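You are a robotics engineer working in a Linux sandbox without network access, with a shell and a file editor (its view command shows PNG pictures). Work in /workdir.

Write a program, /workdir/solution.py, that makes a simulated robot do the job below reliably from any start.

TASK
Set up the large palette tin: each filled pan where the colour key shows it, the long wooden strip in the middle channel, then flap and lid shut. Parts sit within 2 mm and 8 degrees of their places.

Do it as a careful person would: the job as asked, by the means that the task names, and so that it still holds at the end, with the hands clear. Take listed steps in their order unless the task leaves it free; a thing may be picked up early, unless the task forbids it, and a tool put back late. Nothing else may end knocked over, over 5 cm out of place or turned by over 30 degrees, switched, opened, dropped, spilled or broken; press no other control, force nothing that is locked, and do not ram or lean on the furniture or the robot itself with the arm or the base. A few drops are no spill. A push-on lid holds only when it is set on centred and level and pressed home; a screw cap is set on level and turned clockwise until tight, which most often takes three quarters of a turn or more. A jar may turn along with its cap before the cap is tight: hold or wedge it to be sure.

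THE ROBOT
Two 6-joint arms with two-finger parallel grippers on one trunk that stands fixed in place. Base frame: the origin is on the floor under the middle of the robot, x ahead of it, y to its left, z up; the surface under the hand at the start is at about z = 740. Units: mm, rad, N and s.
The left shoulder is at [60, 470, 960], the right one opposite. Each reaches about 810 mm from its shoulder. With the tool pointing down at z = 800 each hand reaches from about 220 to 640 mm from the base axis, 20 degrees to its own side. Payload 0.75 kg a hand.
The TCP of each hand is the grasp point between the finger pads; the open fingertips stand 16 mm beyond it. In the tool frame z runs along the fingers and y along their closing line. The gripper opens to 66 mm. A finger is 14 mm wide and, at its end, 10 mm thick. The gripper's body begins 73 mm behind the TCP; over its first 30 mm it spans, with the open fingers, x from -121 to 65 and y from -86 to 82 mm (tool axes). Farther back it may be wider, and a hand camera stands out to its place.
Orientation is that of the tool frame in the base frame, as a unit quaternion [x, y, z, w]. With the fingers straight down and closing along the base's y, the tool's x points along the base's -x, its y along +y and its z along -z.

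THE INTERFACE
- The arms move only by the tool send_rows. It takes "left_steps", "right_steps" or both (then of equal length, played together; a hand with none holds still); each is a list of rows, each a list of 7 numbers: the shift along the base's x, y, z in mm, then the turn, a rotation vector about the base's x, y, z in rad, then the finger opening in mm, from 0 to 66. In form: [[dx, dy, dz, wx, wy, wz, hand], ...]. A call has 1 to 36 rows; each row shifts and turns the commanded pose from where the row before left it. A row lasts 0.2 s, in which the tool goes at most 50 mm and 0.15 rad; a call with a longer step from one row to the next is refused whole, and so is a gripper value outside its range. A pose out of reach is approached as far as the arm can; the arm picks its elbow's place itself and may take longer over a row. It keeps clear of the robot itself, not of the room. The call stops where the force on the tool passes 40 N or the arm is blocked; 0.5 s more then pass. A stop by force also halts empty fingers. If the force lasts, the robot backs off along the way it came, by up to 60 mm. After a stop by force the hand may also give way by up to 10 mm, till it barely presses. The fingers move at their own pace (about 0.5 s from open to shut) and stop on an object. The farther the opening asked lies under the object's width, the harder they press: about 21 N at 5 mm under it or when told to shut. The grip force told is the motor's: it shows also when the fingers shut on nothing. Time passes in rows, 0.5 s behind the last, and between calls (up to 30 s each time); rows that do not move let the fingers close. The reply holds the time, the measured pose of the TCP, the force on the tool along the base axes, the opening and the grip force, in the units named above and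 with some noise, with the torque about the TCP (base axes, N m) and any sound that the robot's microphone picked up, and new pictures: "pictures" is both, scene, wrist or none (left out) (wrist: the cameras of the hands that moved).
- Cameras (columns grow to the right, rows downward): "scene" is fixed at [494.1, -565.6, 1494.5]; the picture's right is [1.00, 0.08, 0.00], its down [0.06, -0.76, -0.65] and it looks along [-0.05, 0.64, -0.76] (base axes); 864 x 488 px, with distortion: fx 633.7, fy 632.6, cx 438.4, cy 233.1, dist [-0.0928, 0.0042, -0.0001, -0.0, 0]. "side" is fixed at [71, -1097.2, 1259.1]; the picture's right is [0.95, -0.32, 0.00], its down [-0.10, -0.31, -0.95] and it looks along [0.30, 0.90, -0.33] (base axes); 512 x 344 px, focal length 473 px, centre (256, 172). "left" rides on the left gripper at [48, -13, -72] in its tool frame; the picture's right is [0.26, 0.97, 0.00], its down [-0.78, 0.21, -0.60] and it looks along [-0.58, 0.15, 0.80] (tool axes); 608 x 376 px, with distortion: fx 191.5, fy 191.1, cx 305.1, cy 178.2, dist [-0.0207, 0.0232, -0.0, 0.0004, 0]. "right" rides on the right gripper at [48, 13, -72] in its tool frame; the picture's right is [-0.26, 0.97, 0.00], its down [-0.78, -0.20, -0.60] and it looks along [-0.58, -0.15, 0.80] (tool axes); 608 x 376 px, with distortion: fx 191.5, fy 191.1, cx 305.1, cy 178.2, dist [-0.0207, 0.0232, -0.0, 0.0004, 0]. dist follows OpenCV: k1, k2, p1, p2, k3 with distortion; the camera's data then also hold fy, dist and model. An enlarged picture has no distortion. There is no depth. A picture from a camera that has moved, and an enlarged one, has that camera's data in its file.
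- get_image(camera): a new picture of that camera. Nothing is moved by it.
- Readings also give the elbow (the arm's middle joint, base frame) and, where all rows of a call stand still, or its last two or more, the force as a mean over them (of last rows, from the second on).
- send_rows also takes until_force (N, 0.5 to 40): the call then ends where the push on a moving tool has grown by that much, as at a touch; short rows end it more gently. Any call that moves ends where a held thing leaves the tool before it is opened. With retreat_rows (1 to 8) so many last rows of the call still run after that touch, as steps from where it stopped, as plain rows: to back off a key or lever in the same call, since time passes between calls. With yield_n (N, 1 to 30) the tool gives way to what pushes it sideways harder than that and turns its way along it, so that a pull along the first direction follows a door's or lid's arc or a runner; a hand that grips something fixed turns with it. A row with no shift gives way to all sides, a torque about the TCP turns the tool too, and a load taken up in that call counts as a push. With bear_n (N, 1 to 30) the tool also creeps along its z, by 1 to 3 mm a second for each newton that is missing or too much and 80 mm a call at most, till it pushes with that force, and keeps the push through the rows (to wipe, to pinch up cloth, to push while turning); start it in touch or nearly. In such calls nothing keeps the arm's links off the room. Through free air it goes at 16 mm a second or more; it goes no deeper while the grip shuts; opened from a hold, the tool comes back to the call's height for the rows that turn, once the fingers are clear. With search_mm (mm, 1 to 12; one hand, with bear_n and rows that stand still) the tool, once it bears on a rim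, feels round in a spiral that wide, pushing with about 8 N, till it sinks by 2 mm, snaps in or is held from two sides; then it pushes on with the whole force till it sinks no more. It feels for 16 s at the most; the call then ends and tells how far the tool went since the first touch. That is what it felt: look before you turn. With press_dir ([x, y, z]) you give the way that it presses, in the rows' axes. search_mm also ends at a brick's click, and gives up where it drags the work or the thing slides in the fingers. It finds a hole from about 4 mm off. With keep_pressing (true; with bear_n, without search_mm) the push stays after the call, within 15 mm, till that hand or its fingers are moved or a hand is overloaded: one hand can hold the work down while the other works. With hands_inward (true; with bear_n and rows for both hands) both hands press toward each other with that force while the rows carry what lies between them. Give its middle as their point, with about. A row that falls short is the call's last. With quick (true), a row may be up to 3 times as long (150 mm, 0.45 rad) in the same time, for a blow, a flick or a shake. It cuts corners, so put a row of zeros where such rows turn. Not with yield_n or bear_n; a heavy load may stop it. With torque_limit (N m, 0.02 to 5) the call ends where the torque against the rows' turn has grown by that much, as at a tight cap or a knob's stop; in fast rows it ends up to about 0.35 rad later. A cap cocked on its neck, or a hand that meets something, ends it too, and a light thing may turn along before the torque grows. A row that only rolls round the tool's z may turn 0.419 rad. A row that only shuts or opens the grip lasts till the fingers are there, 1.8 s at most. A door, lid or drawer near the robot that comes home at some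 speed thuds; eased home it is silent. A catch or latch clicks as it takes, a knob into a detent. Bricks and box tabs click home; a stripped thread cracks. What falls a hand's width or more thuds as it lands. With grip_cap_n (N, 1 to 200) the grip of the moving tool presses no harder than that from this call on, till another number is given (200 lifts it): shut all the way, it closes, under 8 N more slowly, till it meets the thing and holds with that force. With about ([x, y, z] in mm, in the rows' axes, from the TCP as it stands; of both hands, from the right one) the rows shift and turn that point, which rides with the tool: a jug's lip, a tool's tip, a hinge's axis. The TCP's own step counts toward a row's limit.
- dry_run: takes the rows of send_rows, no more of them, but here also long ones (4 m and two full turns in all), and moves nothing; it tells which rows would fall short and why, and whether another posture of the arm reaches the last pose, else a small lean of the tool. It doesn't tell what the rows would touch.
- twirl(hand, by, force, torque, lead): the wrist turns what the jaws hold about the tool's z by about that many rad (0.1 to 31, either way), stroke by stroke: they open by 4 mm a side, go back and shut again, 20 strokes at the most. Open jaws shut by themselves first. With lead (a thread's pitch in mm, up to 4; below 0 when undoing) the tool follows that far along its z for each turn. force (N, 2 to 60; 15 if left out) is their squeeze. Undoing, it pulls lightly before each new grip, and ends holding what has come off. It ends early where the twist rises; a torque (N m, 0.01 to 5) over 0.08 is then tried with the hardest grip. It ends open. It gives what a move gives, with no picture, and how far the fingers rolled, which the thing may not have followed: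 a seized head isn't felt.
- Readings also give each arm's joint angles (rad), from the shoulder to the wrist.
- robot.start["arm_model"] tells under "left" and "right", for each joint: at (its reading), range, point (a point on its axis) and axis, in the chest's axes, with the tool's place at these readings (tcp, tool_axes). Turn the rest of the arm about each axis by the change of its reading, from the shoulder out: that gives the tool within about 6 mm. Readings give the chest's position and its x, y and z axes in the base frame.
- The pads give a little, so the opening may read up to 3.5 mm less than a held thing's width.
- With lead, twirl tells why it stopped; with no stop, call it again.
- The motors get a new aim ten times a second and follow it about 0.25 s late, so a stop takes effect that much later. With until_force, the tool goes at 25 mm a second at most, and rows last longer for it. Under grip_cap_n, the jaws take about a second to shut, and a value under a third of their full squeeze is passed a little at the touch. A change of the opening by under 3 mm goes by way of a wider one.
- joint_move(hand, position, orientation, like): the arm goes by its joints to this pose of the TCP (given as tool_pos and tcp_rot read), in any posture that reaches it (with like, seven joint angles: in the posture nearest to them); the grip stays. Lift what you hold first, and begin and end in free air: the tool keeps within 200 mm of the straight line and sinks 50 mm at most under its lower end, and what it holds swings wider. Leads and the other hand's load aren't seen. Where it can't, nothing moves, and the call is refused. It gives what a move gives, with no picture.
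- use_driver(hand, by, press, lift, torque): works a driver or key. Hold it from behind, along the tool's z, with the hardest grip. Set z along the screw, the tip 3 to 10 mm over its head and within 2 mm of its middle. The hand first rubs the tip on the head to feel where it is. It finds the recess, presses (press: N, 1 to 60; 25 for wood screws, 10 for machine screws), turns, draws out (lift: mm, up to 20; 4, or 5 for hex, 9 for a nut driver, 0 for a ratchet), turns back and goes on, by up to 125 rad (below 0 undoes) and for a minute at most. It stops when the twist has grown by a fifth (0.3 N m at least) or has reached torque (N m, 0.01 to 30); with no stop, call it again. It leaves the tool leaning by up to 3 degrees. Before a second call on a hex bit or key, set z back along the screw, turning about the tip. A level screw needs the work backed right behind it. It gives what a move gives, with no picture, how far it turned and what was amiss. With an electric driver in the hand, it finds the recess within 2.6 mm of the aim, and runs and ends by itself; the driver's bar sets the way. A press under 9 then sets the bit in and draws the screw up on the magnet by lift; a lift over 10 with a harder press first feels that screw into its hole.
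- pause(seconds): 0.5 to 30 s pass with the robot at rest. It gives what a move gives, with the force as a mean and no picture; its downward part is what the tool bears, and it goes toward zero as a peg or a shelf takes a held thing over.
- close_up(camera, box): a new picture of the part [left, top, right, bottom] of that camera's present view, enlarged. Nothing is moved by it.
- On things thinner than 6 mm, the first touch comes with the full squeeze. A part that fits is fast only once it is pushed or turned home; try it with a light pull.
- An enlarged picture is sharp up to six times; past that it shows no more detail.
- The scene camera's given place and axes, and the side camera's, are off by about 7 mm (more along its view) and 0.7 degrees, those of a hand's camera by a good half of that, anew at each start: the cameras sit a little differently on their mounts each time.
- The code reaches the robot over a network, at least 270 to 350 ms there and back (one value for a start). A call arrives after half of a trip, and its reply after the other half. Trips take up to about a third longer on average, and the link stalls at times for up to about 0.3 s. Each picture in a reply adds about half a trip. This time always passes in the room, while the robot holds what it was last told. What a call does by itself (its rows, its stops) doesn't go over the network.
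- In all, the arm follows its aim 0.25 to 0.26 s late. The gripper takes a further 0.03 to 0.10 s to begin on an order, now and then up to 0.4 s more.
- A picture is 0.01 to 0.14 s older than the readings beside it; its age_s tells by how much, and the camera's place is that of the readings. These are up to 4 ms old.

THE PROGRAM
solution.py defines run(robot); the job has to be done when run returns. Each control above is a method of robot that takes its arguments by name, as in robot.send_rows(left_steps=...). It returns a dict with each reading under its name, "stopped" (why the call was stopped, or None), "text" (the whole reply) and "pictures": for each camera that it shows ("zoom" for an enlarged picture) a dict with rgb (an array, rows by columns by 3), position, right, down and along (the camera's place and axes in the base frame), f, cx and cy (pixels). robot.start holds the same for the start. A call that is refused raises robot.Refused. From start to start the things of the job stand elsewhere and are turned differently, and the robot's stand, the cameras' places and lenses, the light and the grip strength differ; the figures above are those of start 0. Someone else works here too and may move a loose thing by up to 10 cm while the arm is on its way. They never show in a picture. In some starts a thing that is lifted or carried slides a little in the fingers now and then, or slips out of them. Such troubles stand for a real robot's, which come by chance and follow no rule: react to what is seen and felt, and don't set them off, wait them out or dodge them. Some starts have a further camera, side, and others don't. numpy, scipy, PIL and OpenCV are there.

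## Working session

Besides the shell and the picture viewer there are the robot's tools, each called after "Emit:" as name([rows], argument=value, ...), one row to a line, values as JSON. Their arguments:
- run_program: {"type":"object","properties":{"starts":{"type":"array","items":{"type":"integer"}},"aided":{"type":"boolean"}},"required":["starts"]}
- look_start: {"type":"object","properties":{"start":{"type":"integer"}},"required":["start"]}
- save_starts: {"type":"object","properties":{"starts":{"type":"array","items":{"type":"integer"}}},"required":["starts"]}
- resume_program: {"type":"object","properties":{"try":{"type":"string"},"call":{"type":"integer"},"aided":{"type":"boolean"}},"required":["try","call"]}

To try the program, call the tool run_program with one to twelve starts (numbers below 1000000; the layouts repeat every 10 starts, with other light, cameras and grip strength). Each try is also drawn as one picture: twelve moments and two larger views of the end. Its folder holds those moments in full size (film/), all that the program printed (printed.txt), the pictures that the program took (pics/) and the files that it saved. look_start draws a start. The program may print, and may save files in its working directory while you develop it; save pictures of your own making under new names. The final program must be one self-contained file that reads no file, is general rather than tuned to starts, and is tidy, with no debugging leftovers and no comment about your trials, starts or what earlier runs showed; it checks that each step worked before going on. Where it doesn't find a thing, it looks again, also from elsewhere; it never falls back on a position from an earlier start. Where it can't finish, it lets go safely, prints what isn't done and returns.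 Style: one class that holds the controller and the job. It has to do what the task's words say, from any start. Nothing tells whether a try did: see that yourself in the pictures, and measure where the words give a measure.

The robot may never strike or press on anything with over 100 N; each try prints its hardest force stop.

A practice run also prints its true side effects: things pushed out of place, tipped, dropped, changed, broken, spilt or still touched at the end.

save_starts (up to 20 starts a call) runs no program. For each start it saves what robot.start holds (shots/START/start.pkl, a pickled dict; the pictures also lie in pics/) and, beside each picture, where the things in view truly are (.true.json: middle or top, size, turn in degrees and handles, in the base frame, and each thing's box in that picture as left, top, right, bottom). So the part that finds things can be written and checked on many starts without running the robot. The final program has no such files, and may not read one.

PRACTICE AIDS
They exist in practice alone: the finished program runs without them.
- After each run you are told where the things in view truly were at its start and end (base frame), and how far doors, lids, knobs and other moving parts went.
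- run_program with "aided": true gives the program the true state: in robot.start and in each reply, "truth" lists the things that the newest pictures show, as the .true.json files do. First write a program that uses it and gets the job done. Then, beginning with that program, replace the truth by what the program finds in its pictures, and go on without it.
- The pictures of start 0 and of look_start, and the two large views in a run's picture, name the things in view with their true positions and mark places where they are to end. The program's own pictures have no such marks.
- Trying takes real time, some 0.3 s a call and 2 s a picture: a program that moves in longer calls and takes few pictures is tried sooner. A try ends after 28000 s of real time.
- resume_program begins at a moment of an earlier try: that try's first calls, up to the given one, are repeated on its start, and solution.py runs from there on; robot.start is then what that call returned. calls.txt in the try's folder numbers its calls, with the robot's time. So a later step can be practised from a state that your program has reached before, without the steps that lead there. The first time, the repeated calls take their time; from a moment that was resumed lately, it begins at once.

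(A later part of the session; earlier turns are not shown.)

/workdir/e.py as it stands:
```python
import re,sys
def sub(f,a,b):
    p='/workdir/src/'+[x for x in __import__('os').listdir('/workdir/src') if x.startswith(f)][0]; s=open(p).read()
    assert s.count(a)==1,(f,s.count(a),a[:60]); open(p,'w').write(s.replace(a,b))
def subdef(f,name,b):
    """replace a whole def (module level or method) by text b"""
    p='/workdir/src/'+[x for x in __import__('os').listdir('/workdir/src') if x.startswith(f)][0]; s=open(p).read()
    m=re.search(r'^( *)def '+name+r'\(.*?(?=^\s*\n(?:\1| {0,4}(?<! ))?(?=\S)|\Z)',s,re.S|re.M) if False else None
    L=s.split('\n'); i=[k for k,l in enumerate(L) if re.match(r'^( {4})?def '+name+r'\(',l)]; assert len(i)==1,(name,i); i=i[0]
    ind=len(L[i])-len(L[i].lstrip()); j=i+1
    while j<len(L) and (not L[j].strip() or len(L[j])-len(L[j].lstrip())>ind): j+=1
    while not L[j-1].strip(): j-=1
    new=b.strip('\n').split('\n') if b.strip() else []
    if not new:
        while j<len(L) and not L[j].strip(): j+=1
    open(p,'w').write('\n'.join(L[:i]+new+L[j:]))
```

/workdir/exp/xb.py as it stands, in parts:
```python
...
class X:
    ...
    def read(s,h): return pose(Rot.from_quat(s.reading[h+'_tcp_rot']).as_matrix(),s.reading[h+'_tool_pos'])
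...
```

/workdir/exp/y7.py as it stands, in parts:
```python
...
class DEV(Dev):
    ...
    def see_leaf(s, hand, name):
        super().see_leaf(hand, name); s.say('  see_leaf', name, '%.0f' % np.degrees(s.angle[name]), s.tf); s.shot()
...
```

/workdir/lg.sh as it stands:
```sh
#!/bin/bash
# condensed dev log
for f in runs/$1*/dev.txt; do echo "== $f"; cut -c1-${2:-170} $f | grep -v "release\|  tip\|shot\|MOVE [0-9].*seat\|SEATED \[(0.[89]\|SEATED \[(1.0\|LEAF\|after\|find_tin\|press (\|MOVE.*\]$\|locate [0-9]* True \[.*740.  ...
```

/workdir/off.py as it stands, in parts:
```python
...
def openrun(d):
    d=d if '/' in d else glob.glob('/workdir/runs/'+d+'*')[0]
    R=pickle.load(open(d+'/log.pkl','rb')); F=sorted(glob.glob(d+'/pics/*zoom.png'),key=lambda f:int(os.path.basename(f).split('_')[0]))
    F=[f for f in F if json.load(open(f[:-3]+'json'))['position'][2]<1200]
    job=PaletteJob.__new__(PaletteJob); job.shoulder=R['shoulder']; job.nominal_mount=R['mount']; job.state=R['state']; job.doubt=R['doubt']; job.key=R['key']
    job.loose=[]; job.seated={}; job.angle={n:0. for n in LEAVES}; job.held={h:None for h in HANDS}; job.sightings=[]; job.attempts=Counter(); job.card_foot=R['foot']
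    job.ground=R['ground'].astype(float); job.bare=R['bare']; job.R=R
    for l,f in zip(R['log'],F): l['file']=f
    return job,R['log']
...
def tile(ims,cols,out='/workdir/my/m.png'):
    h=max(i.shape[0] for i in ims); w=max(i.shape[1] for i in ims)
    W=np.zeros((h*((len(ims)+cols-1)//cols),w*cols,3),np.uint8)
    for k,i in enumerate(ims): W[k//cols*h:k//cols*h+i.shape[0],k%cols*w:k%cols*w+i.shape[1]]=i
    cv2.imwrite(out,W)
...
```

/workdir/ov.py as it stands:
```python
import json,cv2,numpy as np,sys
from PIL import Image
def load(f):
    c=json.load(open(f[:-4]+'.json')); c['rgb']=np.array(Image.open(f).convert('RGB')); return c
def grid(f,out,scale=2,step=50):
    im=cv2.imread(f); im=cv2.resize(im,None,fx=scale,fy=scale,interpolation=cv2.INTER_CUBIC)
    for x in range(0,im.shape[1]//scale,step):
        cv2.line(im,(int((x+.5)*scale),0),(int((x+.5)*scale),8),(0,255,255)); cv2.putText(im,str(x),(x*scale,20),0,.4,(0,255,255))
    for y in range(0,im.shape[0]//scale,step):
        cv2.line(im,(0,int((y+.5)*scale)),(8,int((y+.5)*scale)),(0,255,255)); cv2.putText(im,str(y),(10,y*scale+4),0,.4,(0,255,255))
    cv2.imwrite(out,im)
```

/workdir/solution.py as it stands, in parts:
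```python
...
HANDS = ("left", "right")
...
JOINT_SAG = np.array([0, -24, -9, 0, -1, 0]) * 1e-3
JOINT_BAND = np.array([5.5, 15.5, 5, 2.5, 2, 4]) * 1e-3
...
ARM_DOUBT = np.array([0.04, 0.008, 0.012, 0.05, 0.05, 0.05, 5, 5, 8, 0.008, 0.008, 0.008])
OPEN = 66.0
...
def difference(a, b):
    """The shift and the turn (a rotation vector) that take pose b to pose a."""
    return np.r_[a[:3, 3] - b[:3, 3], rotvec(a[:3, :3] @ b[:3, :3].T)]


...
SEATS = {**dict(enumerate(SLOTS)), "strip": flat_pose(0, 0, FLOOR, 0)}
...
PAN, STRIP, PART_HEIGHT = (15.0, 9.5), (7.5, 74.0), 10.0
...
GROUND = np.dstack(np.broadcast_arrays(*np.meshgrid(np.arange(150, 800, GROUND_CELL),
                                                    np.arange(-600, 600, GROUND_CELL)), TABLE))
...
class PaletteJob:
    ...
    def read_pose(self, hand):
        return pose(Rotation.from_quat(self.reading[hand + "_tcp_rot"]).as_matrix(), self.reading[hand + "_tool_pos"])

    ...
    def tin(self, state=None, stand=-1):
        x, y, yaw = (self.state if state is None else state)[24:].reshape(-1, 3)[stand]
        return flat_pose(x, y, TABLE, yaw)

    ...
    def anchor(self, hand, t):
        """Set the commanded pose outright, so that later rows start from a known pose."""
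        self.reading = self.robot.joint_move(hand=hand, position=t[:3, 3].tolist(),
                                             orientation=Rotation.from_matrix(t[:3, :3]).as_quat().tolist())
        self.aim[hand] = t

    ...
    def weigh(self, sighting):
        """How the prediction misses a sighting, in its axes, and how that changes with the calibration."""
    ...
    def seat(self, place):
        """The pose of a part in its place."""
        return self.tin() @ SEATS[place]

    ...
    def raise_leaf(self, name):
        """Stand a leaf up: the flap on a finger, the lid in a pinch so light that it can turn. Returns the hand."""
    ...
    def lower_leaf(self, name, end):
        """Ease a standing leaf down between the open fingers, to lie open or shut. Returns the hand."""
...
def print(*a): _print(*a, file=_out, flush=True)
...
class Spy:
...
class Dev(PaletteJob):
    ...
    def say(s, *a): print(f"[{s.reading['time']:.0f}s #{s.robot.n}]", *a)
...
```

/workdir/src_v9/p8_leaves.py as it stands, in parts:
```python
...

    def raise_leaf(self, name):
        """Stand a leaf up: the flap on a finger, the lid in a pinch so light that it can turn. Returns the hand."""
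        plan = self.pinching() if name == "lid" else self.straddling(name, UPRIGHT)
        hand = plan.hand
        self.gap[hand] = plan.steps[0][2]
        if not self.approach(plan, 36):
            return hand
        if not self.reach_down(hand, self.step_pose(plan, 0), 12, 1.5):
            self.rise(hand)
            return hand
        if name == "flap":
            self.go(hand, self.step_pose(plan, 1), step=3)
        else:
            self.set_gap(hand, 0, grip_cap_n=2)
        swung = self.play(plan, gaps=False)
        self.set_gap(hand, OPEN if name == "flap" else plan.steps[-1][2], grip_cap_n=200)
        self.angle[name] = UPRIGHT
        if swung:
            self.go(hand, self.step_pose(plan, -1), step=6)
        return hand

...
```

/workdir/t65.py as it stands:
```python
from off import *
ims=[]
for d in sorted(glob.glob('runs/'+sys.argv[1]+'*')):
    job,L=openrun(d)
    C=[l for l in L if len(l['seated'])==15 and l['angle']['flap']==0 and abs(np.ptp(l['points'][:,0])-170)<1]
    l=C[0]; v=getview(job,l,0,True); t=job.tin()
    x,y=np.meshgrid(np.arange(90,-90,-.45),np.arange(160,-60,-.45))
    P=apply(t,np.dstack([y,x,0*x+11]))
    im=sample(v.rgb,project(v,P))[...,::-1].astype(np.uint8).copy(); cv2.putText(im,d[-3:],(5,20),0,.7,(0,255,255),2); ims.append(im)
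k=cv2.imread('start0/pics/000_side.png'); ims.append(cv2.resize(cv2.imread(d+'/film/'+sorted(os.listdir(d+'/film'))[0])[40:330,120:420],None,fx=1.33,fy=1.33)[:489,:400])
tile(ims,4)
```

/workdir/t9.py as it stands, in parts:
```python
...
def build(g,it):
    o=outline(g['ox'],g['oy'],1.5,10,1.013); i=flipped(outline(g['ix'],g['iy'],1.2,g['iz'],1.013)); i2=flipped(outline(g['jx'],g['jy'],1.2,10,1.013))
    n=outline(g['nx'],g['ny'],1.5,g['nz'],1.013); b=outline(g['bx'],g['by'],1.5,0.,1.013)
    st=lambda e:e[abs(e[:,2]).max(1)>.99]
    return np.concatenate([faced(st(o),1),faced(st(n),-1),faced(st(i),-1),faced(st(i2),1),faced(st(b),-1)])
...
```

View /workdir/my/m.png

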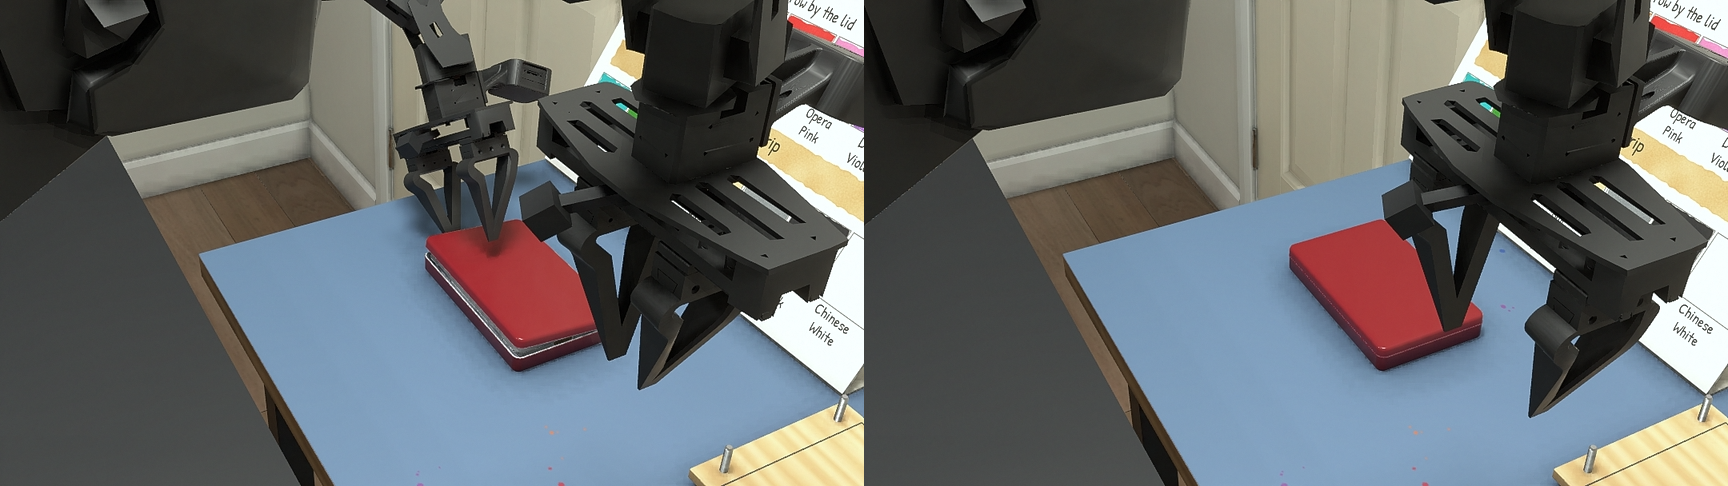

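```bash
cd /workdir; python3 t65.py 037; ./lg.sh 037 130 | grep -vE "  hold \[|see_leaf|NEW STAND|heard|ALL_SIT True|DONE|filled and shut|MOVE strip|refit \[|SURVEY" | cut -c1-130
```

```text
== runs/037_start200/dev.txt
[362s #155]   refit None [(1.0, 328)]
[362s #155]   pick failed 31.3
[372s #159]   locate 0 False False [(0.27, 69)]
[852s #370]   reach_down failed 5.0
[1065s #450]   reach_down failed 10.0
[1067s #451]   pick failed 31.2
[1477s #624]   locate strip True [ 0.2 -5.   2.5] [-2.1 -2.6  0. ] [(0.89, 325)]
[1477s #624] DRAG strip [429.1 -54.1 744.8] ('right', 0, 0) c 0.0 [-1.5 11.6  0. ]
  !! call 694 send_rows stopped in row 20 (right hand): the held thing left the tool; the commanded pose is now the measured one t
== runs/037_start201/dev.txt
[597s #258]   locate 10 True [-0.6 -3.3  3.1] [-17.9   0.9  -1.3] [(0.98, 323)]
[597s #258] DRAG 10 [468.1 -45.1 745.4] ('right', 1, 0.25) c 0.2 [ 1.7 10.2  0. ]
[717s #310]   locate 11 True [-2.3 -0.1  2.8] [ 0.1 10.5 -1.6] [(0.99, 325)]
[717s #310] DRAG 11 [474.5 -57.9 745.1] ('right', 0, 0.25) c 0.2 [9.1 0.1 0. ]
[747s #321]   two_views 2 6 (0.77, 498)
[1295s #535]   two_views 2 6 (0.75, 489)
[1337s #555] DRAG strip [491.9  67.1 740. ] ('left', 15, 0.25) c 0.2 [ 0. 30.  0.]
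[1368s #567]   locate strip True [492.3  91.8 740. ] [(0.84, 357)]
== runs/037_start202/dev.txt
[151s #63]   tin not seen (0.68, 96)
[260s #115]   pick failed 30.8
[828s #376] DRAG 6 [579.3   5.  740. ] ('left', 15, 0.68) c 2.5 [-46.  46.   0.]
[967s #428]   locate 6 True [ 4.  -0.2  2.8] [ -1.6 -10.4   2.4] [(1.0, 172)]
[967s #428] DRAG 6 [ 399.6 -233.4  745.1] ('right', 0, 0) c 0.0 [-10.7   0.5   0. ]
[994s #438]   locate 6 True [2.7 0.  2.7] [-1.  -9.6  1.7] [(1.0, 172)]
[1045s #457] DRAG 6 [ 398.3 -233.3  745. ] ('right', 1, 0) c 0.0 [-9.3 -0.3  0. ]
== runs/037_start203/dev.txt
[636s #288]   locate 8 True [-5.4 -0.1  2.9] [-0.  11.8 -1. ] [(0.97, 318)]
[636s #288] DRAG 8 [464.7 -63.2 745.2] ('right', 2, 0.12) c 0.1 [12.4  0.6  0. ]
[779s #336]   locate 6 True [-0.5  3.2  2.7] [18.2  0.7  0.1] [(1.0, 172)]
[779s #336] DRAG 6 [ 423.6 -169.4  745. ] ('right', 0, 0) c 0.0 [  1.5 -10.1   0. ]
[803s #345]   locate 6 True [0.  1.9 2.7] [16.1  0.9  0.1] [(0.95, 164)]
[803s #345] DRAG 6 [ 424.1 -170.6  745. ] ('right', 1, 0) c 0.0 [ 0.7 -8.5  0. ]
[954s #401]   reach_down failed 7.4
[1240s #512]   locate strip True [360.2  40.7 740. ] [(0.86, 398)]
[1319s #542]   locate strip True [0.4 3.4 2.5] [ 1.8 -1.2 -0.4] [(0.77, 298)]
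[1319s #542] DRAG strip [ 448.5 -107.6  744.8] ('right', 2, 0) c 0.0 [-0.5 -9.8  0. ]
== runs/037_start204/dev.txt
[298s #125]   locate 7 True [-0.7 -2.5  2.4] [-18.3   0.4   0.5] [(0.99, 324)]
[298s #125] DRAG 7 [449.9  12.8 744.7] ('left', 13, 0.25) c 0.2 [1.2 9.5 0. ]
[382s #158]   refit None [(1.0, 327)]
[382s #158]   pick failed 30.5
[393s #162]   locate 0 False False [(1.0, 327)]
[767s #319] DRAG 1 [ 592. -146.  740.] ('right', 1, 0.4) c 0.6 [-11.5 -27.7   0. ]
[847s #354] DRAG 6 [605.9  -7.3 740. ] ('right', 2, 0.68) c 2.7 [  0. -90.   0.]
== runs/037_start205/dev.txt
[262s #118]   tin not seen (0.61, 175)
[273s #126]   tin not seen (0.61, 163)
[301s #137]   pick failed 31.0
[429s #190]   refit None [(1.0, 328)]
[429s #190]   pick failed 30.9
[751s #335]   locate 6 True [-0.4 -4.2  2.9] [-19.4   0.2   1.3] [(0.98, 169)]
[751s #335] DRAG 6 [401.6 -69.2 745.2] ('right', 0, 0) c 0.0 [ 1.5 11.2  0. ]
[986s #426]   pick failed 41.8
[1010s #433]   pick failed 41.8
[1033s #440]   pick failed 31.0
== runs/037_start206/dev.txt
[749s #327]   locate 2 True [-0.  -3.5  2.6] [-18.5  -0.2   2.7] [(0.97, 318)]
[749s #327] DRAG 2 [416.7  79.1 744.9] ('left', 0, 0) c 0.0 [ 0.9 10.5  0. ]
[1125s #477]   pick failed 7.6
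[1125s #477]   PUT ASIDE False
[1139s #483]   locate strip True [434.4 171.4 740. ] [(0.95, 337)]
[1301s #554]   locate strip True [-0.2 -7.1  3.1] [-1.7 -3.1  0.3] [(0.84, 330)]
[1301s #554] DRAG strip [439.7  47.6 745.4] ('left', 0, 0.12) c 0.1 [ 0.6 13.2  0. ]
== runs/037_start207/dev.txt
[364s #154]   tin not seen (0.6, 175)
== runs/037_start208/dev.txt
[264s #108]   locate 8 True [ 1.  -6.2  3.8] [-21.7  -0.6  -0.3] [(0.98, 321)]
[264s #108] DRAG 8 [466.7 -62.4 746.1] ('right', 6, 0.12) c 0.2 [13.6  2.3  0. ]
[490s #201]   pick failed 30.8
[1216s #476]   travel failed [306.8 -31.1 832.3]
[1287s #498]   locate strip True [ 307.9 -102.5  740. ] [(0.75, 311)]
[1470s #576]   locate strip True [0.3 2.9 2.8] [1.4 2.3 0.5] [(0.94, 336)]
[1470s #576] DRAG strip [432.  -42.  745.1] ('right', 4, 0.12) c 0.1 [-8.7 -0.1  0. ]
[1522s #597]   two_views 2 6 (0.77, 224)
[1536s #603]   two_views 2 6 (0.84, 360)
  !! call 634 send_rows stopped in row 11 (left hand): the held thing left the tool; the commanded pose is now the measured one ti
  !! call 650 send_rows stopped in row 14 (left hand): the held thing left the tool; the commanded pose is now the measured one ti
  !! call 664 send_rows stopped in row 12 (left hand): the held thing left the tool; the commanded pose is now the measured one ti
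  !! call 678 send_rows stopped in row 21 (left hand): the held thing left the tool; the commanded pose is now the measured one ti
== runs/037_start209/dev.txt
[131s #52]   refit None []
[131s #52]   pick failed 31.0
[366s #159]   pick failed 31.0
[710s #300] DRAG 12 [581.9 -21.2 740. ] ('right', 2, 0.55) c 2.0 [  0. -90.   0.]
== runs/037_start218/dev.txt
[425s #182]   pick failed 30.9
[942s #383] DRAG 1 [ 535.1 -154.2  740. ] ('right', 4, 0.12) c 0.1 [ 11.5 -27.7   0. ]
[1220s #488]   locate strip True [ 308.3 -102.9  740. ] [(0.74, 312)]
[1319s #529]   tin not seen (0.65, 229)
[1327s #534]   tin not seen (0.65, 234)
== runs/037_start219/dev.txt
[175s #74]   locate 9 True [-1.2  0.4  2.1] [ 3.   2.8 -0.8] [(0.83, 271)]
[175s #74] DRAG 9 [431.2 -33.6 744.4] ('right', 1, 0.12) c 0.1 [ 5.5 -2.6  0. ]
[428s #190]   pick failed 31.0
[697s #302] DRAG 12 [581.3 -20.8 740. ] ('right', 2, 0.55) c 1.9 [  0. -65.   0.]
[734s #315]   pick failed 41.9
[1318s #543]   locate strip True [-0.3  2.2  2.6] [ 2.5 -1.   0.9] [(0.91, 351)]
[1318s #543] DRAG strip [409.4 -46.3 744.9] ('right', 0, 0) c 0.0 [-0.2 -9.4  0. ]
```

View /workdir/my/m.png

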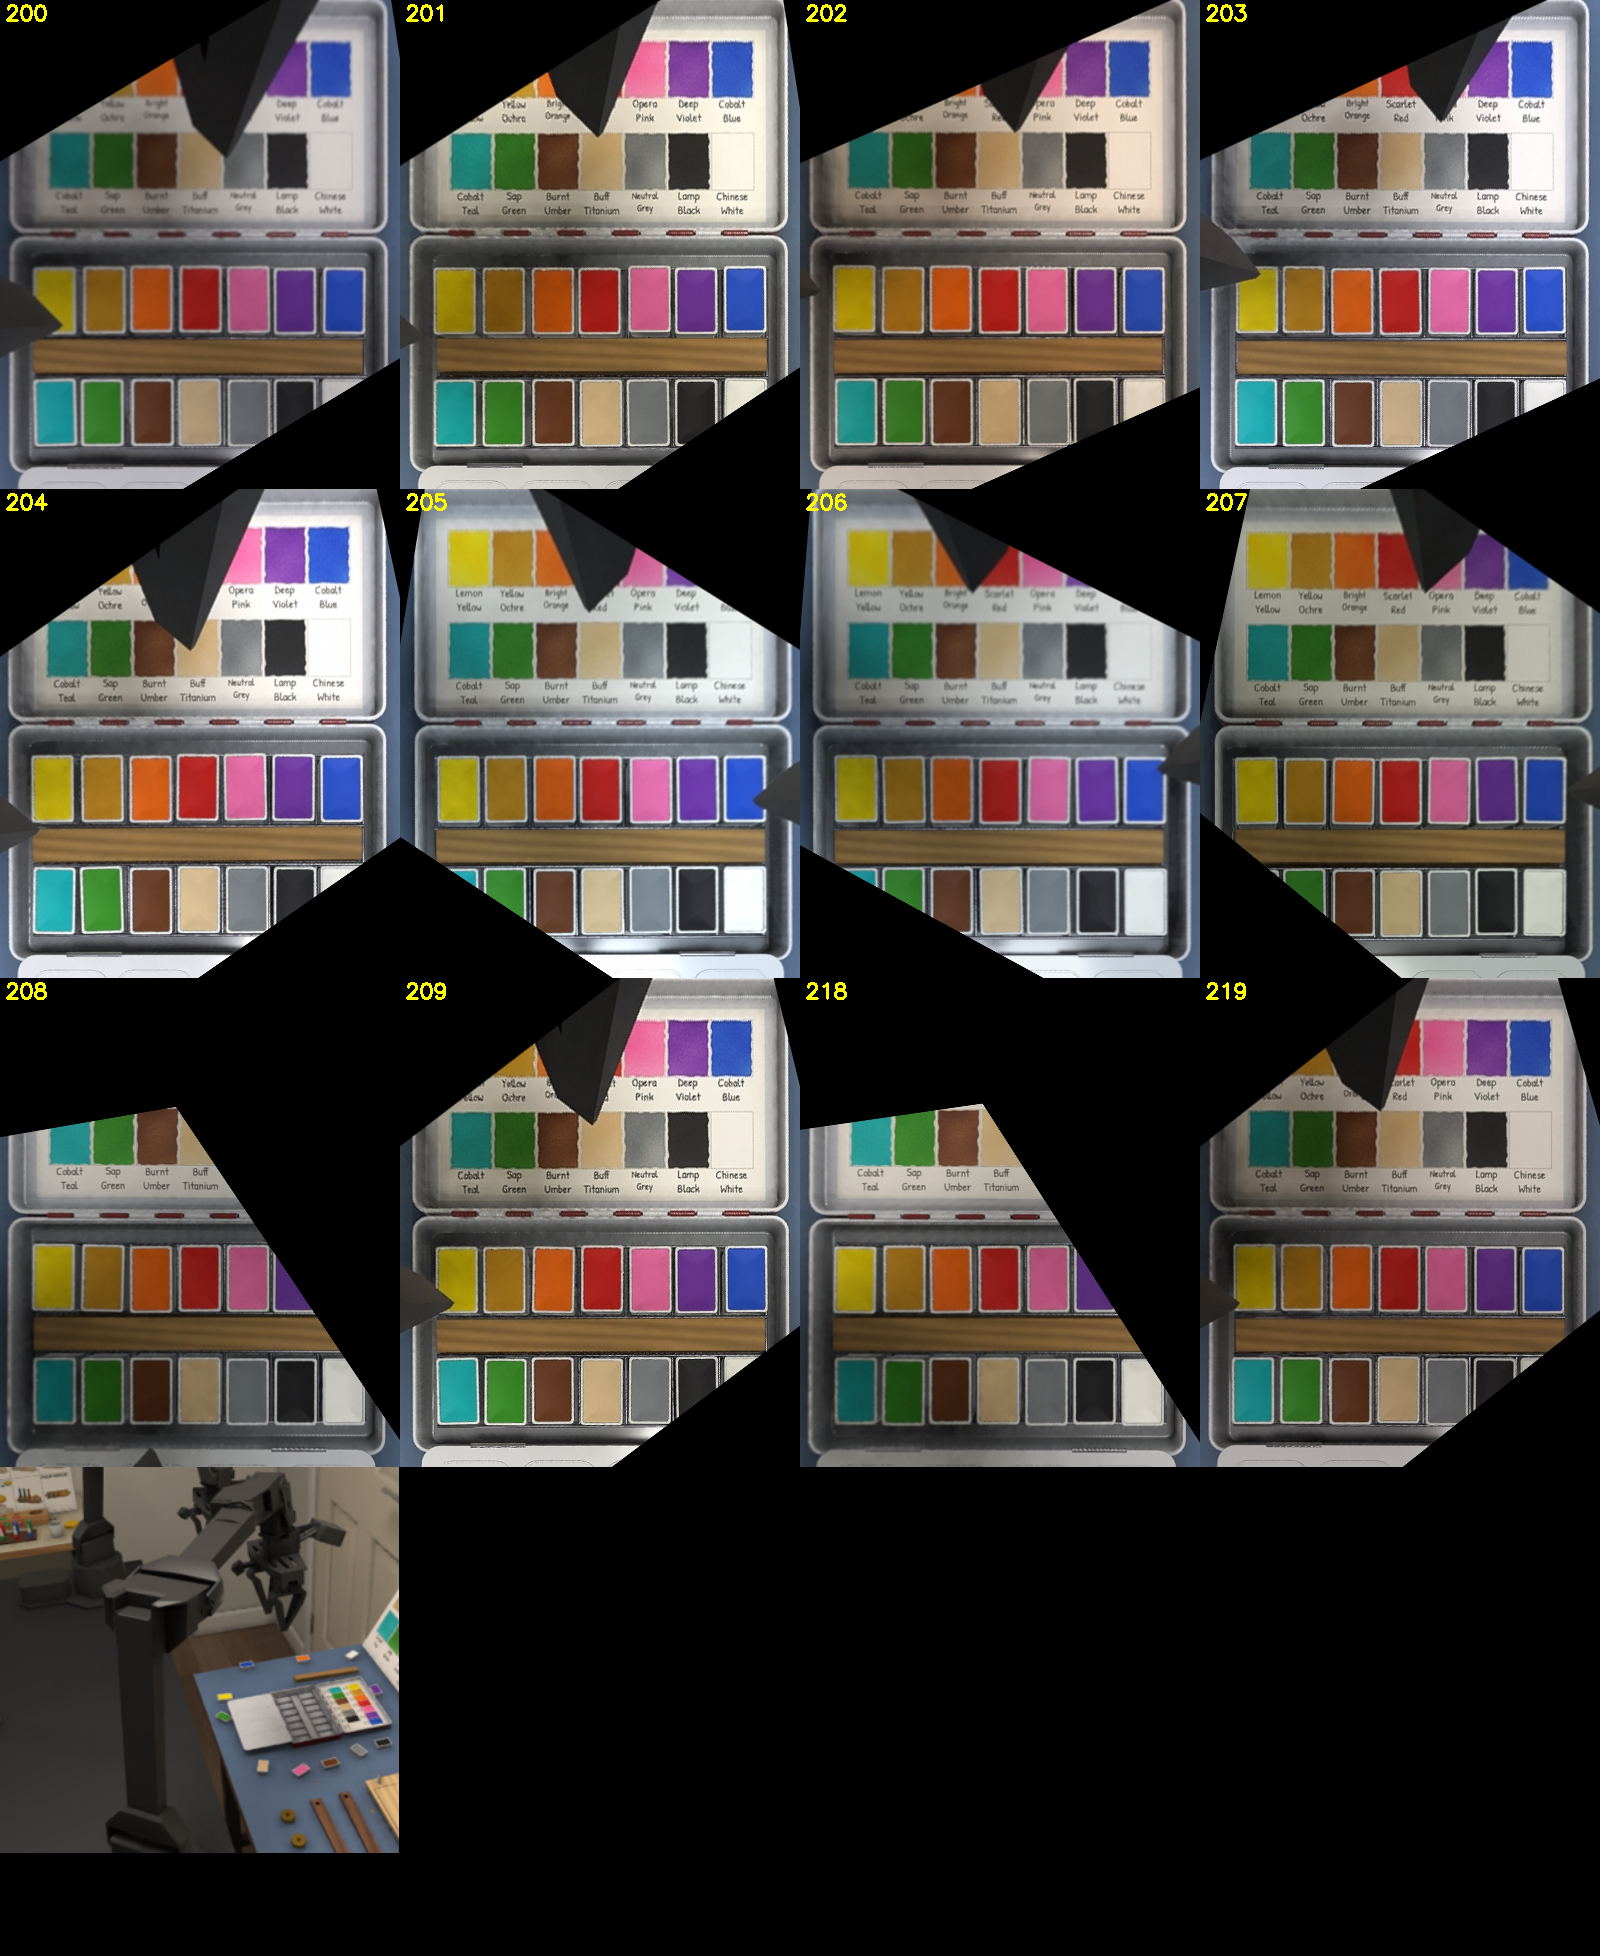

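```bash
cd /workdir; grep -A22 "see_leaf flap 180" runs/037_start208/dev.txt | grep -v shot | sed "s/'cost.*}//; s/the commanded pose.*time/ /; s/| left_tcp.*//" | cut -c1-190; grep -E "LEAF.*'lid', True" -A3 runs/037_start2{00,18}/dev.txt -h| grep -v shot | sed "s/'cost.*}//; s/the commanded pose.*time/ /; s/| left_tcp.*//" | cut -c1-190; ls exp; grep -l "resume\|RESUME" exp/* *.py *.sh; cat build.sh
```

```text
[1600s #627]   see_leaf flap 180 (1.0, 197)
[1607s #630]   NEW STAND [434.7 -43.  -90.5] [ 4.9 -0.6]
[1615s #633] LEAF left c 2.4 {'side': -1, 'radius': 80, 'heading': 0, 'first': 0.7, 'last': 1.3, 'lean': 0.15,  [-0.2  1.8 -3.5] 2.8 F 3.3
  !! call 634 send_rows stopped in row 11 (left hand): the held thing left the tool;  : 1618.2 | left_tool_pos: [342.5, -143.8, 814.1] 
[1621s #636]    after 0.0 18.3
[1630s #640]   see_leaf lid 0 (0.99, 125)
[1651s #649] LEAF left c 2.7 {'side': -1, 'radius': 62, 'heading': 0, 'first': 0.7, 'last': 1.3, 'lean': 0,  [ 0.3  1.3 -1.6] 2.0 F 1.3
  !! call 650 send_rows stopped in row 14 (left hand): the held thing left the tool;  : 1655.0 | left_tool_pos: [345.1, -119.6, 808.4] 
[1658s #652]    after 0.0 19.1
[1667s #656]   see_leaf lid 0 (0.99, 124)
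[1686s #663] LEAF left c 3.5 {'side': -1, 'radius': 80, 'heading': 0, 'first': 0.7, 'last': 1.3, 'lean': 0.15,  [ 1.   1.6 -2.1] 2.7 F 3.9
  !! call 664 send_rows stopped in row 12 (left hand): the held thing left the tool;  : 1689.2 | left_tool_pos: [341.3, -135.5, 821.9] 
[1692s #666]    after 0.0 18.9
[1701s #670]   see_leaf lid 0 (0.99, 125)
[1720s #677] LEAF left c 3.7 {'side': -1, 'radius': 62, 'heading': 0, 'first': 0.7, 'last': 1.3, 'lean': 0,  [ 0.2  1.  -0.9] 1.9 F 3.9
  !! call 678 send_rows stopped in row 21 (left hand): the held thing left the tool;  : 1724.8 | left_tool_pos: [339.8, -78.7, 817.0] 
[1658s #693] LEAF right c 0.5 {'side': -1, 'radius': 80, 'heading': 0, 'first': 0.3, 'last': 1.3, 'lean': 0,  [-1.6  0.8 -1.2] 1.9 F 3.8
  !! call 694 send_rows stopped in row 20 (right hand): the held thing left the tool;  : 1662.5 | left_tool_pos: [320.3, 350.1, 993.0] 
[1665s #696]    after 0.3 16.4
--
[1473s #591] LEAF left c 2.4 {'side': -1, 'radius': 80, 'heading': 0, 'first': 0.7, 'last': 1.3, 'lean': 0.15,  [ 0.9  1.9 -2.7] 2.6 F 3.7
[1478s #592]    after 2.3 2.2
[1492s #598]   see_leaf lid 92 (0.98, 127)
dev.py
x1.py
x2.py
xb.py
y1.py
y2.py
y3.py
y4.py
y5.py
y6.py
y7.py
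y8.py
z1.py
z2.py
z3.py
#!/bin/bash
# ./build.sh            -> final solution.py ;  ./build.sh exp/x.py -> dev build with that experiment
cd /workdir
if [ -z "$1" ]; then cat src/p[1-9]_*.py > solution.py; else cat src/p[1-9]_*.py exp/dev.py "$@" > solution.py; fi
python3 -m py_compile solution.py && wc -l solution.py
```

```bash
cd /workdir; cat > mkres.py <<'EOF'
# python3 mkres.py RUN CALL exp/body.py  -> solution.py for resume_program
from off import *
import base64,subprocess
run,call,body=sys.argv[1],int(sys.argv[2]),sys.argv[3]
job,L=openrun(run); l=[l for l in L if l['n']>call][0]
st=l['state']; st=np.r_[st[:24],st[-3:]]
lens={h:json.load(open(glob.glob(f'runs/{run}/pics/*_{h}.json')[0])) if glob.glob(f'runs/{run}/pics/*_{h}.json') else None for h in HANDS}
print({h:v and list(v) for h,v in lens.items()})
D=dict(state=st.tolist(),mount={h:m.tolist() for h,m in job.R['mount'].items()},shoulder={h:m.tolist() for h,m in job.R['shoulder'].items()},key={k:v.tolist() for k,v in job.R['key'].items()},foot=float(job.R['foot']),angle={k:float(v) for k,v in L[L.index(l)-1]['angle'].items()} if 0 else {k:float(v) for k,v in l['angle'].items()},seated=l['seated'],lens=lens)
open('/workdir/exp/_res.py','w').write('SAVED = '+repr(D)+'''

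class Resumed(DEV):
    def __init__(s, robot):
        s.robot = Spy(robot); s.reading = s.robot.send_rows(left_steps=[[0, 0, 0, 0, 0, 0, 66]], right_steps=[[0, 0, 0, 0, 0, 0, 66]], pictures='wrist')
        s.shoulder = {h: np.array(v) for h, v in SAVED['shoulder'].items()}; s.nominal_mount = {h: np.array(v) for h, v in SAVED['mount'].items()}
        s.aim = {h: s.read_pose(h) for h in HANDS}; s.gap = {h: OPEN for h in HANDS}
        s.lag = {h: np.array([JOINT_SAG - JOINT_BAND, JOINT_SAG + JOINT_BAND]) for h in HANDS}
        s.lens = {h: s.reading['pictures'][h] for h in HANDS}
        s.state = np.array(SAVED['state']); s.state0 = s.state[:24].copy(); s.doubt = np.diag(np.r_[ARM_DOUBT / 30, ARM_DOUBT / 30, 1, 1, .01] ** 2)
        s.sightings = []; s.card_foot = SAVED['foot']; s.angle = dict(SAVED['angle']); s.key = {k: np.array(v) for k, v in SAVED['key'].items()}
        s.ground = np.full(GROUND.shape, np.nan); s.bare = np.zeros(GROUND.shape[:2], bool); s.loose = []
        s.seated = {k: SimpleNamespace(half=STRIP if k == 'strip' else PAN, place=k, seat=SEATS[k], tint=s.key.get(k, np.zeros(3)), pose=s.seat(k)) for k in SAVED['seated']}
        s.held = {h: None for h in HANDS}; s.attempts = Counter(); s.clicked = False; s.SHOTS = False
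        for h in HANDS: s.anchor(h, s.read_pose(h))
    def learn(self, sighting):
        self.sightings.append(sighting); del self.sightings[:-6]
        prior = np.r_[ARM_DOUBT / 30, ARM_DOUBT / 30, np.tile((1e4, 1e4, 1e2), self.stands)] ** -2
        zero = np.r_[self.state0, self.state[24:]]
        for _ in range(8):
            information, pull = np.diag(prior), -prior * (self.state - zero)
            for seen in self.sightings:
                miss, slope = self.weigh(seen); weight = np.linalg.inv(seen.noise); weight /= 1 + miss @ weight @ miss / 40
                information += slope.T @ weight @ slope; pull -= slope.T @ weight @ miss
            self.doubt = np.linalg.inv(information); self.state = self.state + self.doubt @ pull
            if pull @ self.doubt @ pull < 2: break
'''+open(body).read()+'''
DEV = EXP
''')
print(subprocess.run(['./build.sh','exp/y7.py','exp/_res.py'],capture_output=True,text=True))
EOF
cat > exp/r1.py <<'EOF'

class EXP(Resumed):
    cap = 2
    def set_gap(s, hand, gap, **o):
        if o.get('grip_cap_n') == 2: o['grip_cap_n'] = s.cap
        return super().set_gap(hand, gap, **o)
    def experiment(s):
        for cap in (2, 4, 7) * 5:
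            s.cap = cap; s.attempts.clear(); t0 = s.tin()
            hand = s.raise_leaf('lid'); s.see_leaf(hand, 'lid')
            s.say('RESULT cap', cap, 'angle %.0f' % np.degrees(s.angle['lid']), 'tin moved', difference(s.tin(), t0)[[0, 1, 5]] * (1, 1, 57.3))
            if s.angle['lid'] > 2.5: return
            while s.angle['lid'] > 0:
                s.attempts.clear(); hand = s.lower_leaf('lid', 0.0); s.see_leaf(hand, 'lid')
                if s.angle['lid'] > 2.5: return
EOF
python3 mkres.py 037_start208 631 exp/r1.py; sed -n '626,634p' runs/037_start208/calls.txt
```

```text
{'left': ['position', 'right', 'down', 'along', 'f', 'cx', 'cy', 'fy', 'dist', 'model', 'age_s'], 'right': ['position', 'right', 'down', 'along', 'f', 'cx', 'cy', 'fy', 'dist', 'model', 'age_s']}
CompletedProcess(args=['./build.sh', 'exp/y7.py', 'exp/_res.py'], returncode=0, stdout='2461 solution.py\n', stderr='')
626 1599.6 s send_rows
627 1599.9 s close_up
628 1600.9 s close_up
629 1607.1 s send_rows
630 1607.5 s close_up
631 1610.6 s send_rows
632 1612.7 s send_rows
633 1615.2 s send_rows
634 1618.2 s send_rows
```

```bash
cd /workdir; python3 mkres.py 037_start208 629 exp/r1.py >/dev/null; grep -o "'angle': {[^}]*}" exp/_res.py
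```

```text
'angle': {'flap': 3.141592653589793, 'lid': 0.0}
```

Emit:
resume_program(try="037_start208", call=628)

```text
start 208: the program ran to its end; ended at 2542 s after 298 calls; force stops 0; side effects: none; picture: runs/038_start208/film.png
truly, at the start (base frame, mm): large palette tin middle [427.0, -39.0, 748.0], turned -177.0 degrees; filled pan middle [374.0, 121.0, 745.0], turned 163.0 degrees; filled pan middle [296.0, -251.0, 745.0], turned 2.0 degrees; filled pan middle [583.0, 12.0, 745.0], turned 82.0 degrees; filled pan middle [256.0, -191.0, 745.0], turned -131.0 degrees; filled pan middle [446.0, -208.0, 745.0], turned -77.0 degrees; filled pan middle [599.0, -69.0, 745.0], turned -96.0 degrees; filled pan middle [289.0, -38.0, 745.0], turned 91.0 degrees; filled pan middle [535.0, -154.0, 745.0], turned -124.0 degrees; filled pan middle [586.0, -169.0, 745.0], turned -66.0 degrees; filled pan middle [365.0, -228.0, 745.0], turned 36.0 degrees; filled pan middle [309.0, -134.0, 745.0], turned -123.0 degrees; filled pan middle [249.0, -129.0, 745.0], turned 169.0 degrees; filled pan middle [323.0, 125.0, 745.0], turned 58.0 degrees; long wooden strip middle [500.0, 89.0, 745.0], turned -23.0 degrees; large tin flap middle [422.0, 58.0, 757.0], turned to 180.0 degrees (shut 0.0, open 180.0)
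truly, at the end (base frame, mm): large palette tin middle [457.0, 27.0, 748.0], turned 160.0 degrees; filled pan middle [489.0, -12.0, 748.0], turned 160.0 degrees; filled pan middle [469.0, -4.0, 748.0], turned 159.0 degrees; filled pan middle [449.0, 3.0, 748.0], turned 160.0 degrees; filled pan middle [429.0, 10.0, 748.0], turned -20.0 degrees; filled pan middle [408.0, 18.0, 748.0], turned -20.0 degrees; filled pan middle [527.0, 28.0, 748.0], turned -20.0 degrees; filled pan middle [487.0, 43.0, 748.0], turned -20.0 degrees; filled pan middle [466.0, 50.0, 748.0], turned 160.0 degrees; filled pan middle [446.0, 58.0, 748.0], turned -20.0 degrees; filled pan middle [426.0, 65.0, 748.0], turned -20.0 degrees; filled pan middle [405.0, 72.0, 748.0], turned -20.0 degrees; long wooden strip middle [457.0, 27.0, 748.0], turned -20.0 degrees; large tin flap middle [458.0, 28.0, 757.0], turned to -0.0 degrees (shut 0.0, open 180.0); large tin lid middle [421.0, -73.0, 749.0], turned to 180.0 degrees (shut 0.0, open 180.0); colour key chart middle [730.0, -61.0, 873.0], turned -90.0 degrees
truly, parts that move: large tin flap turns from 0 (shut) to 180 (open) degrees: 180 at the start, -0 to 180 on the way, -0 at the end; large tin lid turns from 0 (shut) to 180 (open) degrees: 179.4 at the start, 84.2 to 180 on the way, 180 at the end
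```

```bash
cd /workdir; grep -E "RESULT|!!|'lid', True|after|Trace|Error" runs/038_start208/dev.txt | grep -v "after 6\|after 5\|after 4" | sed "s/'cost.*}//; s/the commanded pose.*//; s/send_rows stopped in//; s/'//g" | cut -c1-150
```

```text
[1605s #8] LEAF left c 2.4 {side: -1, radius: 80, heading: 0, first: 0.7, last: 1.3, lean: 0.15,  [ 2.2  1.7 -1.7] 2.6 F 2.5
  !! call 9  row 12 (left hand): the held thing left the tool; 
[1611s #11]    after 0.0 18.6
[1620s #14] RESULT cap 2 angle 0 tin moved [ 9.2 -3.4 -3.5]
[1634s #19] LEAF left c 2.4 {side: -1, radius: 80, heading: 0, first: 0.7, last: 1.3, lean: 0.15,  [ 1.7  1.2 -0. ] 2.0 F 5.4
  !! call 20  row 19 (left hand): the held thing left the tool; 
[1641s #22]    after 0.0 0.2
[1650s #25] RESULT cap 4 angle 0 tin moved [-0.4 -0.1 -0. ]
[1668s #32] LEAF left c 2.4 {side: -1, radius: 80, heading: 0, first: 0.7, last: 1.3, lean: 0.15,  [ 1.1  1.3 -2.4] 2.9 F 8.4
[1674s #33]    after 1.9 6.5
[1686s #37] RESULT cap 7 angle 92 tin moved [-0.1 -0.   0.1]
[1740s #53] LEAF left c 2.4 {side: -1, radius: 80, heading: 0, first: 0.7, last: 1.3, lean: 0.15,  [ 1.4  2.  -2. ] 2.9 F 3.2
[1745s #54]    after 2.5 2.4
[1757s #58] RESULT cap 2 angle 92 tin moved [0.2 0.3 0.1]
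[1809s #73] LEAF left c 2.4 {side: -1, radius: 80, heading: 0, first: 0.7, last: 1.3, lean: 0.15,  [ 1.4  2.  -2.8] 2.5 F 4.5
[1814s #74]    after 2.4 4.3
[1826s #78] RESULT cap 4 angle 96 tin moved [ 0.2 -0.1 -0. ]
[1882s #95] LEAF left c 2.4 {side: -1, radius: 80, heading: 0, first: 0.7, last: 1.3, lean: 0.15,  [ 1.6  2.9 -3.6] 2.7 F 7.7
[1887s #96]    after 2.7 7.9
[1899s #100] RESULT cap 7 angle 92 tin moved [ 0.3 -0.5 -0. ]
[1951s #115] LEAF left c 2.4 {side: -1, radius: 80, heading: 0, first: 0.7, last: 1.3, lean: 0.15,  [ 1.2  1.8 -2.9] 3.1 F 4.1
[1956s #116]    after 3.0 2.3
[1968s #120] RESULT cap 2 angle 94 tin moved [-0.8  1.  -0.4]
[2023s #136] LEAF left c 2.3 {side: -1, radius: 80, heading: 0, first: 0.7, last: 1.3, lean: 0.15,  [ 1.9  1.7 -2.8] 2.5 F 6.0
[2028s #137]    after 2.8 5.0
[2040s #141] RESULT cap 4 angle 94 tin moved [1.  0.1 0. ]
[2104s #161] LEAF left c 2.3 {side: -1, radius: 80, heading: 0, first: 0.7, last: 1.3, lean: 0.15,  [ 0.7  1.2 -2.8] 2.2 F 8.1
[2110s #162]    after 2.2 8.0
[2121s #166] RESULT cap 7 angle 94 tin moved [-0.2  0.3 -0.4]
[2175s #182] LEAF left c 2.2 {side: -1, radius: 80, heading: 0, first: 0.7, last: 1.3, lean: 0,  [ 2.   1.6 -1.3] 1.2 F 12.5
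[2180s #183]    after 1.5 12.9
[2195s #189] RESULT cap 2 angle 0 tin moved [ 4.  31.3 -3.8]
[2212s #195] LEAF left c 1.2 {side: -1, radius: 80, heading: 0, first: 0.7, last: 1.3, lean: 0,  [ 2.4  1.9 -1.6] 1.9 F 5.8
[2217s #196]    after 1.9 4.9
[2228s #200] RESULT cap 4 angle 91 tin moved [ 1.7  2.9 -1.8]
[2282s #216] LEAF left c 1.2 {side: -1, radius: 80, heading: 0, first: 0.7, last: 1.3, lean: 0,  [ 1.4  1.6 -2.1] 1.3 F 8.4
[2287s #217]    after 1.5 9.1
[2305s #225] RESULT cap 7 angle 79 tin moved [ 4.7 13.9 -4.4]
[2354s #240] LEAF left c 0.8 {side: -1, radius: 80, heading: 0, first: 0.5, last: 1.3, lean: 0,  [ 0.8  2.5 -2.4] 1.6 F 3.3
[2359s #241]    after 1.8 1.5
[2370s #245] RESULT cap 2 angle 96 tin moved [ 0.3 -0.7  0.1]
[2423s #261] LEAF left c 0.8 {side: -1, radius: 80, heading: 0, first: 0.5, last: 1.3, lean: 0,  [ 0.6  1.2 -1.9] 1.4 F 6.0
[2428s #262]    after 2.0 4.3
[2439s #266] RESULT cap 4 angle 88 tin moved [ 3.5  8.6 -1.2]
[2491s #282] LEAF left c 0.8 {side: -1, radius: 80, heading: 0, first: 0.5, last: 1.3, lean: 0,  [ 0.9  1.2 -1.7] 2.0 F 8.4
[2496s #283]    after 2.0 8.4
[2510s #289] RESULT cap 7 angle 84 tin moved [ 3.8  8.7 -4. ]
```

```bash
cd /workdir; python3 - <<'EOF'
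exec(open('/workdir/e.py').read())
sub('p8','''            self.set_gap(hand, 0, grip_cap_n=2)
''','''            self.pinch_lightly(hand)
''')
sub('p8','''    def raise_leaf(self, name):''','''    def pinch_lightly(self, hand):
        """Pinch the lid's wall, a little harder for each time that it got away, and anew if the squeeze stays hard."""
        force, wide = min(2 + 2 * self.attempts["pinch"], 8), self.gap[hand]
        self.attempts["pinch"] += 1
        for gaps in ((0, 0), (wide, 0, 0), (wide, 0, 0)):
            for gap in gaps:
                self.set_gap(hand, gap, grip_cap_n=force)
            if self.reading[hand + "_finger_force"] < force + 4.5:
                return

    def raise_leaf(self, name):''')
EOF
cat > exp/r1.py <<'EOF'

class EXP(Resumed):
    def set_gap(s, hand, gap, **o):
        r = super().set_gap(hand, gap, **o)
        if o.get('grip_cap_n', 200) < 100: s.G.append((gap, r, s.reading[hand + '_finger_force']))
        return r
    def experiment(s):
        for k in range(14):
            s.G = []; t0 = s.tin()
            hand = s.raise_leaf('lid'); s.see_leaf(hand, 'lid')
            s.say('RESULT', s.G, 'angle %.0f' % np.degrees(s.angle['lid']), 'tin moved', difference(s.tin(), t0)[[0, 1, 5]] * (1, 1, 57.3))
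            if s.angle['lid'] > 2.5: return
            while s.angle['lid'] > 0:
                s.attempts.clear(); hand = s.lower_leaf('lid', 0.0); s.see_leaf(hand, 'lid'); s.attempts.clear()
                if s.angle['lid'] > 2.5: return
EOF
python3 mkres.py 037_start208 629 exp/r1.py | tail -1
```

```text
CompletedProcess(args=['./build.sh', 'exp/y7.py', 'exp/_res.py'], returncode=0, stdout='2471 solution.py\n', stderr='')
```

Emit:
resume_program(try="037_start208", call=628)

```text
start 208: the program ran to its end; ended at 2599 s after 321 calls; force stops 0; side effects: none; picture: runs/039_start208/film.png
truly, at the start (base frame, mm): large palette tin middle [427.0, -39.0, 748.0], turned -177.0 degrees; filled pan middle [374.0, 121.0, 745.0], turned 163.0 degrees; filled pan middle [296.0, -251.0, 745.0], turned 2.0 degrees; filled pan middle [583.0, 12.0, 745.0], turned 82.0 degrees; filled pan middle [256.0, -191.0, 745.0], turned -131.0 degrees; filled pan middle [446.0, -208.0, 745.0], turned -77.0 degrees; filled pan middle [599.0, -69.0, 745.0], turned -96.0 degrees; filled pan middle [289.0, -38.0, 745.0], turned 91.0 degrees; filled pan middle [535.0, -154.0, 745.0], turned -124.0 degrees; filled pan middle [586.0, -169.0, 745.0], turned -66.0 degrees; filled pan middle [365.0, -228.0, 745.0], turned 36.0 degrees; filled pan middle [309.0, -134.0, 745.0], turned -123.0 degrees; filled pan middle [249.0, -129.0, 745.0], turned 169.0 degrees; filled pan middle [323.0, 125.0, 745.0], turned 58.0 degrees; long wooden strip middle [500.0, 89.0, 745.0], turned -23.0 degrees; large tin flap middle [422.0, 58.0, 757.0], turned to 180.0 degrees (shut 0.0, open 180.0)
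truly, at the end (base frame, mm): large palette tin middle [448.0, -21.0, 748.0], turned 168.0 degrees; large tin flap middle [448.0, -20.0, 757.0], turned to -0.0 degrees (shut 0.0, open 180.0); large tin lid middle [426.0, -125.0, 749.0], turned to 180.0 degrees (shut 0.0, open 180.0); colour key chart middle [730.0, -61.0, 873.0], turned -90.0 degrees; thumb nut middle [295.0, -297.0, 746.0], turned -90.0 degrees; thumb nut middle [295.0, -353.0, 746.0], turned -90.0 degrees; clamp bar middle [405.0, -382.0, 744.0], turned -91.0 degrees; clamp bar middle [355.0, -382.0, 744.0], turned -89.0 degrees; drawing board middle [523.0, -382.0, 762.0], turned -90.0 degrees
truly, parts that move: large tin flap turns from 0 (shut) to 180 (open) degrees: 180 at the start, -0 to 180 on the way, -0 at the end; large tin lid turns from 0 (shut) to 180 (open) degrees: 180 at the start, 86.9 to 180 on the way, 180 at the end
```

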